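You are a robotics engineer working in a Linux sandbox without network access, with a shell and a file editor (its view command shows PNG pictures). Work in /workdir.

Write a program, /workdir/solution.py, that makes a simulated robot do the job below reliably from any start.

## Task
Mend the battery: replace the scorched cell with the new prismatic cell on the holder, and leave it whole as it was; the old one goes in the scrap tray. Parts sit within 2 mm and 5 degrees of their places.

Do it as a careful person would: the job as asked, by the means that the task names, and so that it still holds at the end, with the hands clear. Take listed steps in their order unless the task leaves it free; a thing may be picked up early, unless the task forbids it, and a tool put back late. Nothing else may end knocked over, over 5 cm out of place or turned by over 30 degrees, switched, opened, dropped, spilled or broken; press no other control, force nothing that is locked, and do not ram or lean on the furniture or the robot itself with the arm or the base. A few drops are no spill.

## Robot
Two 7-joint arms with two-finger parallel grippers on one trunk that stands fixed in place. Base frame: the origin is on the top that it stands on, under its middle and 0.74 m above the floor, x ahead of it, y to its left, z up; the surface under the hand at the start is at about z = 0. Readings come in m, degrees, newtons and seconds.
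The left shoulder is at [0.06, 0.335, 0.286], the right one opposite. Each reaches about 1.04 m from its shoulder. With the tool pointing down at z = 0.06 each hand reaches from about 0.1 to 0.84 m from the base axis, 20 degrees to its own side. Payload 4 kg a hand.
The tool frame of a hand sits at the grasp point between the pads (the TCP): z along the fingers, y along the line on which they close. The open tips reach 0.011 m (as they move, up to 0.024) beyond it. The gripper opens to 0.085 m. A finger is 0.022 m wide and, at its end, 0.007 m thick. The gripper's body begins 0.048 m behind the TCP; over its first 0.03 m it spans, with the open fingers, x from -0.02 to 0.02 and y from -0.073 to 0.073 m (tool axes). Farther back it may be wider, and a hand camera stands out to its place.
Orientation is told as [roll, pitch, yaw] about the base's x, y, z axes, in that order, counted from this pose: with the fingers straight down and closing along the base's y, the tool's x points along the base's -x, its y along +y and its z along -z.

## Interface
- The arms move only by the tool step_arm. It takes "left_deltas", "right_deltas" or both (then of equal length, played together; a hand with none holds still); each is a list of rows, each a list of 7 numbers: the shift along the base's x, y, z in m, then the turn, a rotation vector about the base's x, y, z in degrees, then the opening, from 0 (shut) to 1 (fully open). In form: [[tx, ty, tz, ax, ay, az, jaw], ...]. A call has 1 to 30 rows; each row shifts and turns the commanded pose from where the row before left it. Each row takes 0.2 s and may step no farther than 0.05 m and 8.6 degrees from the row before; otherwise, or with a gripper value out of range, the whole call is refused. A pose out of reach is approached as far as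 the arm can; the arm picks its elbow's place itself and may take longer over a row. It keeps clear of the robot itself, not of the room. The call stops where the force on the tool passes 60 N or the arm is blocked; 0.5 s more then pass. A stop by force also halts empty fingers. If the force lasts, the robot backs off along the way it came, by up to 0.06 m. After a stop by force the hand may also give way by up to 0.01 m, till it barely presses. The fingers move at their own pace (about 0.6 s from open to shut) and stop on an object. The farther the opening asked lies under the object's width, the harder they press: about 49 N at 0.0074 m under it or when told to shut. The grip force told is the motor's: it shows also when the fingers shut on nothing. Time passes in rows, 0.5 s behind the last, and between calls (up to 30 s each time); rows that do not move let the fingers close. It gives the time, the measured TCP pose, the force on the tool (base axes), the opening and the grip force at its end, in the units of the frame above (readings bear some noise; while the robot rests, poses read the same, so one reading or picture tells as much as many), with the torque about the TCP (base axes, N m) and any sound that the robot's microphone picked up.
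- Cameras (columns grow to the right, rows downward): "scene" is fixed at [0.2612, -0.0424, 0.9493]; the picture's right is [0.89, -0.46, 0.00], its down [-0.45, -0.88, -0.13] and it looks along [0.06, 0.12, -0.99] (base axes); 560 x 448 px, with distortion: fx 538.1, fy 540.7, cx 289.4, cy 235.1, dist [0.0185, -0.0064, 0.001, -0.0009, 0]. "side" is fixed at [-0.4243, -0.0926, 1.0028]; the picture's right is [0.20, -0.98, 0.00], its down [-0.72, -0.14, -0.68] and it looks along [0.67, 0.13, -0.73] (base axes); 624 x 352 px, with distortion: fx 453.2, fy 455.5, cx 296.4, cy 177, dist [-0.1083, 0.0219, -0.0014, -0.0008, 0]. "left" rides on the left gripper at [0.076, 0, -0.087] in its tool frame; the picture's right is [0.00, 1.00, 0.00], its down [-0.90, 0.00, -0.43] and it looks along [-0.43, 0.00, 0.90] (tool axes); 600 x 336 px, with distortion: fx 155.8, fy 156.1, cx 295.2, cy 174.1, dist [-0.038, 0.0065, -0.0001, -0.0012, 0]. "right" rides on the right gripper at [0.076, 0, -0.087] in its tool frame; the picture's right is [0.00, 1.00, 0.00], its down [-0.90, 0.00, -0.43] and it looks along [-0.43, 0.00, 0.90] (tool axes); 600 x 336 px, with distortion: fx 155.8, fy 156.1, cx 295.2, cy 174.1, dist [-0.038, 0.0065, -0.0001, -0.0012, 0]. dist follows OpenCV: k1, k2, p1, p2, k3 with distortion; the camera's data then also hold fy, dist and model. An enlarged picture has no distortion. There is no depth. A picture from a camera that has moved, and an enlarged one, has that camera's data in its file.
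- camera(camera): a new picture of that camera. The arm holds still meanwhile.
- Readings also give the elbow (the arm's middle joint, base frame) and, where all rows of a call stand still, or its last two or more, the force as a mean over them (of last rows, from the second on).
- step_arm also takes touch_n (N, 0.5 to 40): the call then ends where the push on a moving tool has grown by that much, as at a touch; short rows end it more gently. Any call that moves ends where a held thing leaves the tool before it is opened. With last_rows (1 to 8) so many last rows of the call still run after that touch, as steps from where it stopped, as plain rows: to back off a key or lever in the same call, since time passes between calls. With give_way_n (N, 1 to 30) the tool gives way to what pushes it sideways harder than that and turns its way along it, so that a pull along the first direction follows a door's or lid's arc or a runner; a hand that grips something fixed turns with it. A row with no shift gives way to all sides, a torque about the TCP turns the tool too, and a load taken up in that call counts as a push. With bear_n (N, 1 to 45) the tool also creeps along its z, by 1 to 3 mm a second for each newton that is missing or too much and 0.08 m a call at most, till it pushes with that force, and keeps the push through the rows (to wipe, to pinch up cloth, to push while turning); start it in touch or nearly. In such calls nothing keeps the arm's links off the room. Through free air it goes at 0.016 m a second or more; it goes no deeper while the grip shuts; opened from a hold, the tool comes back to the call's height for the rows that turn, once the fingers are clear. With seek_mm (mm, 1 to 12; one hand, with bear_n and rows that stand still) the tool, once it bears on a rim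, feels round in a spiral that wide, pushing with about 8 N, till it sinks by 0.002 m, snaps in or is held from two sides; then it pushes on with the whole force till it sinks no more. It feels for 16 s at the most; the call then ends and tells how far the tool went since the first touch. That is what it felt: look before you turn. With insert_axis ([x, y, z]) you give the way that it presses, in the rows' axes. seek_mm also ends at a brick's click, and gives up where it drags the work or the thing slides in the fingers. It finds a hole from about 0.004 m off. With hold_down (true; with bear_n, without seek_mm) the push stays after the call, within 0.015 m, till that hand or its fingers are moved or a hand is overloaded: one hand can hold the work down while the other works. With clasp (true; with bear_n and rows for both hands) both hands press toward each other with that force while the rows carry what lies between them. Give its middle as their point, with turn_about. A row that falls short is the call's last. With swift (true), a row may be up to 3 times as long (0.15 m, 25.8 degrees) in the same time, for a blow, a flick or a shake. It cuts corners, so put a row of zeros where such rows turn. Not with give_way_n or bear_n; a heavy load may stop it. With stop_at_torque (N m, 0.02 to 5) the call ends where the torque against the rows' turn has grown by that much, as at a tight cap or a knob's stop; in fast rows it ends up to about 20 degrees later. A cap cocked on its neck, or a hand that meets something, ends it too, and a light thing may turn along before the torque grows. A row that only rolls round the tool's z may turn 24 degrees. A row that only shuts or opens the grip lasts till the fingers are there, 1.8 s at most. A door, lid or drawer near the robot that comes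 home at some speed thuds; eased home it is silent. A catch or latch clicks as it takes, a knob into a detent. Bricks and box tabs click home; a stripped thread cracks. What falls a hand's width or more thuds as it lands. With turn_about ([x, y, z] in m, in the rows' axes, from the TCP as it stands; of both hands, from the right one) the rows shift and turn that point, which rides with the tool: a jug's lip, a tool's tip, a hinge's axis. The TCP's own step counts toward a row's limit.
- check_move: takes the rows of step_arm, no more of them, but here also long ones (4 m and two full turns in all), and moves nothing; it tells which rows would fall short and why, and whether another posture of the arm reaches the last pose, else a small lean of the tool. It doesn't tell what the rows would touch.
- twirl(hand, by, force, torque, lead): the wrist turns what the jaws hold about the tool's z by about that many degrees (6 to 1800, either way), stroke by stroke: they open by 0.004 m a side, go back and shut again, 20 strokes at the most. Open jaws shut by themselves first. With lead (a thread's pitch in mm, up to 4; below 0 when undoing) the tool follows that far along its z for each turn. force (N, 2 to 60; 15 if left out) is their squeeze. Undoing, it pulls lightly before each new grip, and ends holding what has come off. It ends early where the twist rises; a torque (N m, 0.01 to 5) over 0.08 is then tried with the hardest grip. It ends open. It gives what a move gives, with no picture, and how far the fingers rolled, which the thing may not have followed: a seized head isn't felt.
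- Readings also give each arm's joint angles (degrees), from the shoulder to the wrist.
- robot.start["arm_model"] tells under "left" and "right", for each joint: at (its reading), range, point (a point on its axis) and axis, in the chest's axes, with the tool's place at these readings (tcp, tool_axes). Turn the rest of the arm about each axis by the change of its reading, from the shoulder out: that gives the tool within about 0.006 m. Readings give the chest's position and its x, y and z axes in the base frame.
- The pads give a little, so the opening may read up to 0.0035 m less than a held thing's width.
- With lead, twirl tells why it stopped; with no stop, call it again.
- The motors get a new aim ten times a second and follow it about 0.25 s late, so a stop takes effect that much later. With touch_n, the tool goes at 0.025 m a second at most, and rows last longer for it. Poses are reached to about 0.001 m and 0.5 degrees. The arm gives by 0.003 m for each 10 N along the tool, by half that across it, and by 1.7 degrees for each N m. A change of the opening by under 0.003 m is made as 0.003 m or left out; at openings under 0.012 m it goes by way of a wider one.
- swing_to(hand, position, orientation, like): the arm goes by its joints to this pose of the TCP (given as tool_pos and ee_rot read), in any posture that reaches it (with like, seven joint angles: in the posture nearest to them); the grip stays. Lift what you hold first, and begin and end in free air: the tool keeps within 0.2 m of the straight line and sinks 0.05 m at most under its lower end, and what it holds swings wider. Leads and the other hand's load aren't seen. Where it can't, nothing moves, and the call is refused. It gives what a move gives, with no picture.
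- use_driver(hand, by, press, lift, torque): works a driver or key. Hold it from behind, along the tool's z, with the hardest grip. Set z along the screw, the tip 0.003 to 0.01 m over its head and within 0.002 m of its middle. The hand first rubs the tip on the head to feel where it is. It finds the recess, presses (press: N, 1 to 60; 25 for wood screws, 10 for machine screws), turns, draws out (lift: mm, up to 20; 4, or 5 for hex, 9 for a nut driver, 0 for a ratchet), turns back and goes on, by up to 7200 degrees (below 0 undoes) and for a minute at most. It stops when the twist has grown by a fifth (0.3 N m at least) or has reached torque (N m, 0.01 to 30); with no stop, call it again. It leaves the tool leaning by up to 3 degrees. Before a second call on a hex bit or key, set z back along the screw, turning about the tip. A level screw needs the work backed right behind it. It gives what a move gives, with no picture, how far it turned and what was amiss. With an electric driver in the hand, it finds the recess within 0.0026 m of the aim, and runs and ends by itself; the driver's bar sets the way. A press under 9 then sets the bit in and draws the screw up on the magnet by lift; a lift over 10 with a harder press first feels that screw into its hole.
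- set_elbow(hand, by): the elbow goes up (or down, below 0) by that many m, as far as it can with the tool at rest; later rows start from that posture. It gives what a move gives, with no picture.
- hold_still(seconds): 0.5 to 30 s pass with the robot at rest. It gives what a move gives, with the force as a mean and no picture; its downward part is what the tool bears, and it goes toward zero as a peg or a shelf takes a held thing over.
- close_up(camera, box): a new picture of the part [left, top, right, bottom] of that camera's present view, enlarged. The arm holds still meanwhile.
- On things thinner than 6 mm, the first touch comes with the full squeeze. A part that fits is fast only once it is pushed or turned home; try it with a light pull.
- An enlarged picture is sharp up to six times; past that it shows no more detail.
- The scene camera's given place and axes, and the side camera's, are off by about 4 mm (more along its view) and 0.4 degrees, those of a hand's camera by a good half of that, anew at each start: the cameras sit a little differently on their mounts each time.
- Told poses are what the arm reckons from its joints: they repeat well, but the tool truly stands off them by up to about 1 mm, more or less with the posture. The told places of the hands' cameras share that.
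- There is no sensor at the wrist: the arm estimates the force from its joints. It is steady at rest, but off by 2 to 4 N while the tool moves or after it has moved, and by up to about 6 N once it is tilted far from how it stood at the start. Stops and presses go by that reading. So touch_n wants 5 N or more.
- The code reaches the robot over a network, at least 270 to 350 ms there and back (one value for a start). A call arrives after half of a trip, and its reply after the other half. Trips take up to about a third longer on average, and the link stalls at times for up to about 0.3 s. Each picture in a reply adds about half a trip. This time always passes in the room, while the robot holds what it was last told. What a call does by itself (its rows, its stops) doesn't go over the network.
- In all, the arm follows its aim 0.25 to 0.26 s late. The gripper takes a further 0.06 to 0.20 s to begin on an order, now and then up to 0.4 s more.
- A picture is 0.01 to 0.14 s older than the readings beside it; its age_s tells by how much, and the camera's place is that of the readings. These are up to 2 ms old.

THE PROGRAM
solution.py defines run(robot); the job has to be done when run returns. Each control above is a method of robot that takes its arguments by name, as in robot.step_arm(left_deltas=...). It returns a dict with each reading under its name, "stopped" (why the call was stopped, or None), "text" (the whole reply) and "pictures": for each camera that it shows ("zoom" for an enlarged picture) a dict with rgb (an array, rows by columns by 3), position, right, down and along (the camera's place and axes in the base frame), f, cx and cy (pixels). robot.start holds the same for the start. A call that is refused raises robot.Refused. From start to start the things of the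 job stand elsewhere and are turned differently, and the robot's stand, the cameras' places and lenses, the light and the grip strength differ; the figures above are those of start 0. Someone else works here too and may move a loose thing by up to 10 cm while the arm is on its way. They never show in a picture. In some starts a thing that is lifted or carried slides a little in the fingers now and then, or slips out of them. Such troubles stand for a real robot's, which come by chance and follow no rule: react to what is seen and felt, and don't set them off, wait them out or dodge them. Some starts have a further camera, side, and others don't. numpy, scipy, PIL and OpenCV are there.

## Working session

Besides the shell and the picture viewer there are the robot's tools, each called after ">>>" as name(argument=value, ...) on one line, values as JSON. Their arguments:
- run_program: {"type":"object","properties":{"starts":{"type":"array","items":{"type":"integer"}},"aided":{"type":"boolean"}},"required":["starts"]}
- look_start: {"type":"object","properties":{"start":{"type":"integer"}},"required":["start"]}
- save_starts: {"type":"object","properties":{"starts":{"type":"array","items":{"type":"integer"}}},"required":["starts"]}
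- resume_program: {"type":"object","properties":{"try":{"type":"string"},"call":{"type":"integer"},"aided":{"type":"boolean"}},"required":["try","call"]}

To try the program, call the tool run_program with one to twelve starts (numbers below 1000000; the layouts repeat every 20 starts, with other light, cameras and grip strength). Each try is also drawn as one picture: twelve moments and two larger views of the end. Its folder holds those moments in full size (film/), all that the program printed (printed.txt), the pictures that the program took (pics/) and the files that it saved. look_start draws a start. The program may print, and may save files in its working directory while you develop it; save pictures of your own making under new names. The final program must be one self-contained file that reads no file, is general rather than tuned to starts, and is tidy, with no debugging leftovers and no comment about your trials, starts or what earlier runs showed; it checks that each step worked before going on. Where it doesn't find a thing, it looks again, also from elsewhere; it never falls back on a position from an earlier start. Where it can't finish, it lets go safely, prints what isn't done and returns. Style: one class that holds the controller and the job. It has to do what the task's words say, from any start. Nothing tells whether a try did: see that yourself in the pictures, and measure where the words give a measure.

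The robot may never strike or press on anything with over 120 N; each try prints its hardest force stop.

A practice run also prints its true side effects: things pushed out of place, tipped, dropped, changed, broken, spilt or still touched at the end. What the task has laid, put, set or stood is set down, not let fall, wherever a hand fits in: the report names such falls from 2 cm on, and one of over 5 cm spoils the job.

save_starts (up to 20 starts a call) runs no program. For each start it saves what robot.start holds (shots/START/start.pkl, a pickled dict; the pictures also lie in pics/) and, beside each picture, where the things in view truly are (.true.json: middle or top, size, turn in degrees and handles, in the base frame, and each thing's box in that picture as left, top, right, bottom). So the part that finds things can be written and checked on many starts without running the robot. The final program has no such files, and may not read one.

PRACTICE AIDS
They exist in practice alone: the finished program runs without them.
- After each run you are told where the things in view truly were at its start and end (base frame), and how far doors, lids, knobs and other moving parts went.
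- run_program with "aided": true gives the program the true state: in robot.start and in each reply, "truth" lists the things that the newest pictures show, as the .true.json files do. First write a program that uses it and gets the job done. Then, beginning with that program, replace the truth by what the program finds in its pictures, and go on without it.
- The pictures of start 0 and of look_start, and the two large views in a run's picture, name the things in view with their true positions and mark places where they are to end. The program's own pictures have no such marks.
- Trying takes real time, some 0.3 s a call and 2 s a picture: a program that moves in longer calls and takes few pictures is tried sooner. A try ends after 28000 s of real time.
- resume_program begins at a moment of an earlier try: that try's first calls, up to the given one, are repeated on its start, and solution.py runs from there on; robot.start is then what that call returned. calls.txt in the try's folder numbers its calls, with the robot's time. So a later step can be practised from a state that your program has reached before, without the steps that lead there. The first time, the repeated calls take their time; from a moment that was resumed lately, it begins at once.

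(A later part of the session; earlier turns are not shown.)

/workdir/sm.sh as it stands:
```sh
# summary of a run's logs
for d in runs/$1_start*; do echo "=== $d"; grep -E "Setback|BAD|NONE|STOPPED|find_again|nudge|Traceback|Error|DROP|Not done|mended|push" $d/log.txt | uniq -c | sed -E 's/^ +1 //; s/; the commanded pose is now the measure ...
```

```bash
cd /workdir; sh sm.sh 036 200 | head -170
```

```text
=== runs/036_start1
[99 192s] DROP bridge from [ 471.9 -115.6  133.6]
Setback: the bridge slipped out of the left hand
[113 212s] find_again bridge on seat TRUE [([0.472, -0.115, 0.096], -95.0, 0)]
[217 414s]     step_arm STOPPED: stopped in row 13 (right hand): the held thing left the tool ['heard: thud']
Setback: the new cell slipped out of the right hand
[227 427s] find_again new cell (([ 343.9, -156.2,    0.4]), 0, (), 'd[-1.1  0.8  0.4] yaw0.1 tilt0.0/0.0') TRUE [([0.476, -0.073, 0.048], -94.0, 0), ([0.474, -0.101, 0.048], 86.0, 0), ([0.345, -0.157,
[239 456s]     step_arm STOPPED: stopped in row 5 (right hand): the held thing left the tool []
Setback: the new cell slipped out of the right hand
[255 485s] find_again new cell (([ 342.1, -155.7,   -0.6]), 1, (), 'd[-1.1  0.3 -0.6] yaw-0.4 tilt1.0/0.0') TRUE [([0.476, -0.073, 0.048], -94.0, 0), ([0.474, -0.101, 0.048], 86.0, 0), ([0.344, -0.156
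[268 517s]     step_arm STOPPED: stopped in row 6 (left hand): the held thing left the tool ['heard: thud']
Setback: the new cell slipped out of the left hand
[282 548s] find_again new cell (([ 288.4, -199.9,   12.4]), 90, (), 'd[-0.7  0.5  0.4] yaw86.9 tilt90.0/90.0') TRUE [([0.476, -0.073, 0.048], -94.0, 0), ([0.474, -0.101, 0.048], 86.0, 0), ([0.268, -0.
[328 652s] DROP new cell from [ 349.5 -322.3  115.6]
Setback: the new cell slipped out of the right hand
[338 668s] find_again new cell (([ 433.6, -259.3,   10.2]), 88, ('battery',), 'd[-1.6  0.7 -0.1] yaw53.1 tilt87.7/90.0') TRUE [([0.476, -0.073, 0.048], -94.0, 0), ([0.474, -0.101, 0.048], 86.0, 0), ([
[447 904s] DROP bridge from [344.3  31.6 129.6]
Setback: the bridge slipped out of the right hand
[457 918s] find_again bridge (([353.4,  58.9,  21. ]), 140, ('tray', 'lid'), 'd[-1.3 -0.2  1.3] yaw179.9 tilt140.3/142.0') TRUE [([0.361, 0.06, 0.012], -83.0, 142)]
[464 945s] look lid [0.13, 0.17] NONE d[ 6.9 20.8 -1.1] yaw15.7 tilt0.0/0.0 BAD
Setback: the lid is not where it was
[476 972s] find_again lid (([272.6, -20.6,  -1.6]), 0, (), 'd[-0.4 -0.6 -2.1] yaw-0.2 tilt0.0/0.0') TRUE [([0.273, -0.02, 0.039], -51.0, 0)]
Setback: no hand could get at the bridge where it lay
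[505 1035s] find_again bridge (([354.8,  59. ,  17.9]), 142, ('tray',), 'd[-0.1 -0.  -2. ] yaw-179.9 tilt142.0/142.0') TRUE [([0.361, 0.06, 0.012], -83.0, 142)]
[505 1035s] push_clear bridge
[521 1087s] pushed True
Setback: no hand could get at the bridge where it lay
[533 1116s] find_again bridge (([352.1,   5.8,  23.7]), 139, ('tray',), 'd[-0.5  0.4  4.2] yaw-179.8 tilt138.6/142.0') TRUE [([0.359, 0.007, 0.012], -75.0, 142)]
[533 1116s] push_clear bridge
[541 1144s] pushed True
Setback: no hand could get at the bridge where it lay
[551 1161s] find_again bridge (([273.9,  29.1,  15.3]), 142, (), 'd[-1.4 -0.2 -4.6] yaw-179.8 tilt142.0/142.0') TRUE [([0.281, 0.027, 0.012], -113.0, 142)]
Setback: the right hand did not get hold of the bridge
[573 1222s] find_again bridge (([279.1,  32.4,  21.7]), 140, (), 'd[-1.   0.7  2.1] yaw-0.1 tilt139.9/142.0') TRUE [([0.286, 0.029, 0.012], -113.0, 142)]
The battery is mended.
=== runs/036_start10
[57 116s]     step_arm STOPPED: stopped in row 9 (right hand): the held thing left the tool []
Setback: the lid slipped out of the right hand
[73 155s] find_again lid on seat TRUE [([0.364, -0.1, 0.088], 24.0, 0)]
The battery is mended.
=== runs/036_start12
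[173 331s]     step_arm STOPPED: stopped in row 9 (right hand): the held thing left the tool ['heard: thud']
Setback: the new cell slipped out of the right hand
[184 351s] find_again new cell (([ 235.3, -135. ,   11.8]), 90, ('tray',), 'd[-0.7 -1.2 -0.2] yaw-155.9 tilt90.0/90.0') TRUE [([0.346, 0.026, 0.048], -79.0, 0), ([0.351, -0.002, 0.048], 102.0, 0), ([0
[226 445s] DROP new cell from [160.3 -90.2  59.3]
Setback: the new cell slipped out of the left hand
[236 458s] find_again new cell (([147.1, -93.3,  -1.2]), 0, (), 'd[ 0.1 -0.3 -1.2] yaw0.1 tilt0.0/0.0') TRUE [([0.346, 0.026, 0.048], -79.0, 0), ([0.351, -0.002, 0.048], 102.0, 0), ([0.147, -0.093, 0.
[288 565s] DROP bridge from [303.3   0.6 128.8]
Setback: the bridge slipped out of the right hand
[299 584s] look bridge [0.02, 0.04, 0.23] NONE d[ 68.  -24.   84.3] yaw9.6 tilt0.0/0.0 BAD
[306 601s] inspect bridge [355.  -16.  109.3] [0.11, 0.19, 0.1, 0.38, 0.09, 0.09, 0.05, 0.03, 0.4, 0.34, 0.43, 0.3, 0.39, 0.51, 0.53, 0.52, 0.36, 0.53, 0.37] d[-0.5 -0.   6.8] yaw-180.0 tilt147.8/0.0 
[306 601s] find_again bridge (([291.9,   8.5,  25.3]), 148, ('battery', 'tray'), 'd[-0.5 -0.   6.8] yaw-180.0 tilt147.8/0.0 BAD') TRUE [([0.287, 0.008, 0.01], -87.0, 0)]
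[306 601s] push_clear bridge
[321 652s] pushed True
Setback: no hand could get at the bridge where it lay
[336 682s] find_again bridge (([ 251.4, -111.9,   -0.8]), 0, (), 'd[-0.6 -0.9 -0.8] yaw-0.3 tilt0.0/0.0') TRUE [([0.252, -0.111, 0.01], -104.0, 0)]
[351 720s] DROP bridge from [ 251.3 -111.    50.1]
Setback: the bridge slipped out of the left hand
[364 744s] find_again bridge (([ 252.3, -109.6,    0.6]), 0, (), 'd[0.3 0.4 0.6] yaw-0.3 tilt0.0/0.0') TRUE [([0.252, -0.11, 0.01], -98.0, 0)]
The battery is mended.
=== runs/036_start15
[104 191s]     swing_to STOPPED: stopped (left hand): the held thing left the tool []
Setback: the bridge slipped out of the left hand
[121 218s] find_again bridge (([326.8, -41. ,  20.8]), 180, (), 'd[-0.2  1.   0.8] yaw0.1 tilt180.0/180.0') TRUE [([0.327, -0.042, 0.01], -96.0, 180)]
[178 333s]     step_arm STOPPED: stopped in row 6 (left hand): the held thing left the tool []
Setback: the new cell slipped out of the left hand
[188 346s] find_again new cell (([138.7, -94.6,  -2.2]), 0, (), 'd[ 0.7  0.4 -2.2] yaw-1.1 tilt0.0/0.0') TRUE [([0.236, -0.098, 0.048], -77.0, 0), ([0.242, -0.126, 0.048], 103.0, 0), ([0.138, -0.095, 
[222 412s] push_clear bridge
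[233 445s] pushed True
Setback: no hand could get at the bridge where it lay
[243 466s] find_again bridge (([312.6, -13.6,  21.1]), 180, (), None) TRUE []
[243 466s] push_clear bridge
[251 497s] pushed True
Setback: no hand could get at the bridge where it lay
[267 527s] find_again bridge (([301.9,   2.6,  21.5]), 180, (), 'd[-0.1 -0.4  1.5] yaw0.2 tilt180.0/180.0') TRUE [([0.302, 0.003, 0.01], -115.0, 180)]
[267 527s] push_clear bridge
[278 567s] pushed True
Setback: no hand could get at the bridge where it lay
[291 592s] find_again bridge (([268.1,  10.5,  20.9]), 178, (), 'd[-0.2  0.5  0.9] yaw179.8 tilt178.1/180.0') TRUE [([0.268, 0.01, 0.01], -108.0, 180)]
[291 592s] push_clear bridge
[306 646s] pushed True
Setback: no hand could get at the bridge where it lay
[319 674s] find_again bridge (([292.3,   2. ,  20.7]), 180, (), None) TRUE []
[319 674s] push_clear bridge
[329 715s] pushed True
Setback: no hand could get at the bridge where it lay
[338 729s] find_again bridge (([228.2,   3.7,  21.2]), 180, (), None) TRUE []
[338 729s] push_clear bridge
[349 775s] pushed True
Setback: no hand could get at the bridge where it lay
[358 792s] find_again bridge (([252.3,   9.9,  20.9]), 180, (), 'd[-0.7 -0.1  0.9] yaw179.5 tilt180.0/180.0') TRUE [([0.253, 0.01, 0.01], -80.0, 180)]
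[358 792s] push_clear bridge
[366 826s] pushed True
Setback: no hand could get at the bridge where it lay
[380 854s] find_again bridge (([299.3,  -8.4,  21.4]), 179, ('battery',), 'd[0.4 0.4 1.4] yaw179.7 tilt179.1/180.0') TRUE [([0.299, -0.009, 0.01], -106.0, 180)]
[380 854s] push_clear bridge
[390 897s] pushed True
Setback: no hand could get at the bridge where it lay
[399 911s] find_again bridge (([213.1,  16.3,  20.9]), 177, (), 'd[-0.4 -0.6  0.9] yaw-179.9 tilt177.3/180.0') TRUE [([0.214, 0.017, 0.01], -104.0, 180)]
[399 911s] push_clear bridge
[407 945s] pushed True
Setback: no hand could get at the bridge where it lay
[417 963s] find_again bridge (([191.2,  12.3,  21.2]), 179, (), 'd[0.3 0.1 1.2] yaw0.0 tilt178.7/180.0') TRUE [([0.191, 0.012, 0.01], -90.0, 180)]
[417 963s] push_clear bridge
[426 1006s] pushed True
Setback: no hand could get at the bridge where it lay
[442 1042s] find_again bridge (([170.3,   1.5,  21.7]), 174, (), None) TRUE []
[442 1042s] push_clear bridge
[454 1093s] pushed True
Setback: no hand could get at the bridge where it lay
[468 1129s] find_again bridge (([205.5,   2.7,  20.4]), 180, (), 'd[-0.5 -0.3  0.4] yaw-0.1 tilt180.0/180.0') TRUE [([0.206, 0.003, 0.01], -84.0, 180)]
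[468 1129s] push_clear bridge
[482 1176s] pushed True
Setback: no hand could get at the bridge where it lay
[491 1188s] find_again bridge (([179.1,  -0.8,  21.3]), 180, (), 'd[0.1 0.2 1.3] yaw-0.0 tilt180.0/180.0') TRUE [([0.179, -0.001, 0.01], -84.0, 180)]
[491 1188s] push_clear bridge
[491 1188s] pushed False
Setback: no hand could get at the bridge where it lay
[506 1226s] find_again bridge (([178.5,  -0.4,  20.7]), 178, (), 'd[-0.1  0.5  0.7] yaw179.7 tilt177.8/180.0') TRUE [([0.179, -0.001, 0.01], -84.0, 180)]
[506 1226s] push_clear bridge
[506 1226s] pushed False
Setback: no hand could get at the bridge where it lay
[521 1266s] find_again bridge (([178.7,  -0.9,  21.6]), 180, (), 'd[-0.3  0.1  1.6] yaw-0.1 tilt180.0/180.0') TRUE [([0.179, -0.001, 0.01], -84.0, 180)]
[521 1266s] push_clear bridge
[521 1266s] pushed False
Setback: no hand could get at the bridge where it lay
[536 1308s] find_again bridge (([179. ,  -0.8,  20.9]), 180, (), 'd[-0.   0.2  0.9] yaw-0.2 tilt180.0/180.0') TRUE [([0.179, -0.001, 0.01], -84.0, 180)]
[536 1308s] push_clear bridge
[536 1308s] pushed False
Setback: no hand could get at the bridge where it lay
[547 1347s] find_again bridge (([179.5,  -1.2,  21.4]), 180, (), 'd[ 0.5 -0.2  1.4] yaw-180.0 tilt180.0/180.0') TRUE [([0.179, -0.001, 0.01], -84.0, 180)]
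[547 1347s] push_clear bridge
[555 1391s] pushed True
Setback: no hand could get at the bridge where it lay
[564 1404s] find_again bridge (([200.2,  11.1,  21.1]), 180, (), 'd[-0.8  0.1  1.1] yaw-0.3 tilt180.0/180.0') TRUE [([0.201, 0.011, 0.01], -67.0, 180)]
[564 1404s] push_clear bridge
[582 1477s] pushed True
Setback: no hand could get at the bridge where it lay
[594 1502s] find_again bridge (([278.5,   1.8,  21.1]), 180, (), None) TRUE []
[594 1502s] push_clear bridge
[605 1550s] pushed True
Setback: no hand could get at the bridge where it lay
[619 1583s] find_again bridge (([302. ,  -9.4,  20.9]), 176, ('battery',), 'd[ 0.3 -0.1  0.9] yaw-179.8 tilt175.6/180.0') TRUE [([0.301, -0.009, 0.01], -111.0, 180)]
[619 1583s] push_clear bridge
[631 1624s] pushed True
Setback: no hand could get at the bridge where it lay
Not done: put the bridge back; put the lid back
=== runs/036_start2
[197 388s] DROP bridge from [441.  -59.4 129.5]
Setback: the bridge slipped out of the right hand
[211 409s] find_again bridge (([447.6, -75.2,  -0.2]), 0, (), 'd[-0.4 -0.2 -0.2] yaw-0.4 tilt0.0/0.0') TRUE [([0.448, -0.075, 0.01], -129.0, 0)]
[229 451s]     step_arm STOPPED: stopped in row 5 (left hand): the held thing left the tool []
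Setback: the bridge slipped out of the left hand
[243 475s] find_again bridge (([449.9, -76.7,  -0.1]), 0, (), 'd[-0.1 -0.7 -0.1] yaw-0.0 tilt0.0/0.0') TRUE [([0.45, -0.076, 0.01], -126.0, 0)]
[252 502s] look bridge [0.26] NONE d[-29.1 -57.7  -0.1] yaw-1.0 tilt0.0/0.0 BAD
Setback: the bridge is not where it was
[267 532s] find_again bridge (([479.2, -19.3,  -0.5]), 0, (), 'd[ 0.2 -0.3 -0.5] yaw-0.5 tilt0.0/0.0') TRUE [([0.479, -0.019, 0.01], -125.0, 0)]
The battery is mended.
=== runs/036_start6
[66 136s] DROP lid from [320.  199.5  69.9]
Setback: the lid slipped out of the right hand
[76 151s] find_again lid (([312.8, 185.1,   0.2]), 2, (), 'd[-0.2 -0.1 -0.3] yaw0.1 tilt1.8/0.0') TRUE [([0.312, 0.186, 0.039], 65.0, 0)]
[105 214s] DROP bridge from [ 330.5 -201.3  134.7]
Setback: the bridge slipped out of the right hand
[118 239s] find_again bridge (([ 339.2, -168.4,    0.8]), 0, (), 'd[0.2 0.6 0.8] yaw-0.2 tilt0.0/0.0') TRUE [([0.339, -0.169, 0.01], -9.0, 0)]
Setback: no hand could get at the bridge where it lay
[150 308s] find_again bridge (([ 339. , -168.3,   -0.1]), 0, (), 'd[ 0.   0.7 -0.1] yaw-0.4 tilt0.0/0.0') TRUE [([0.339, -0.169, 0.01], -9.0, 0)]
[150 308s] push_clear bridge
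[159 346s] pushed True
Setback: no hand could get at the bridge where it lay
```

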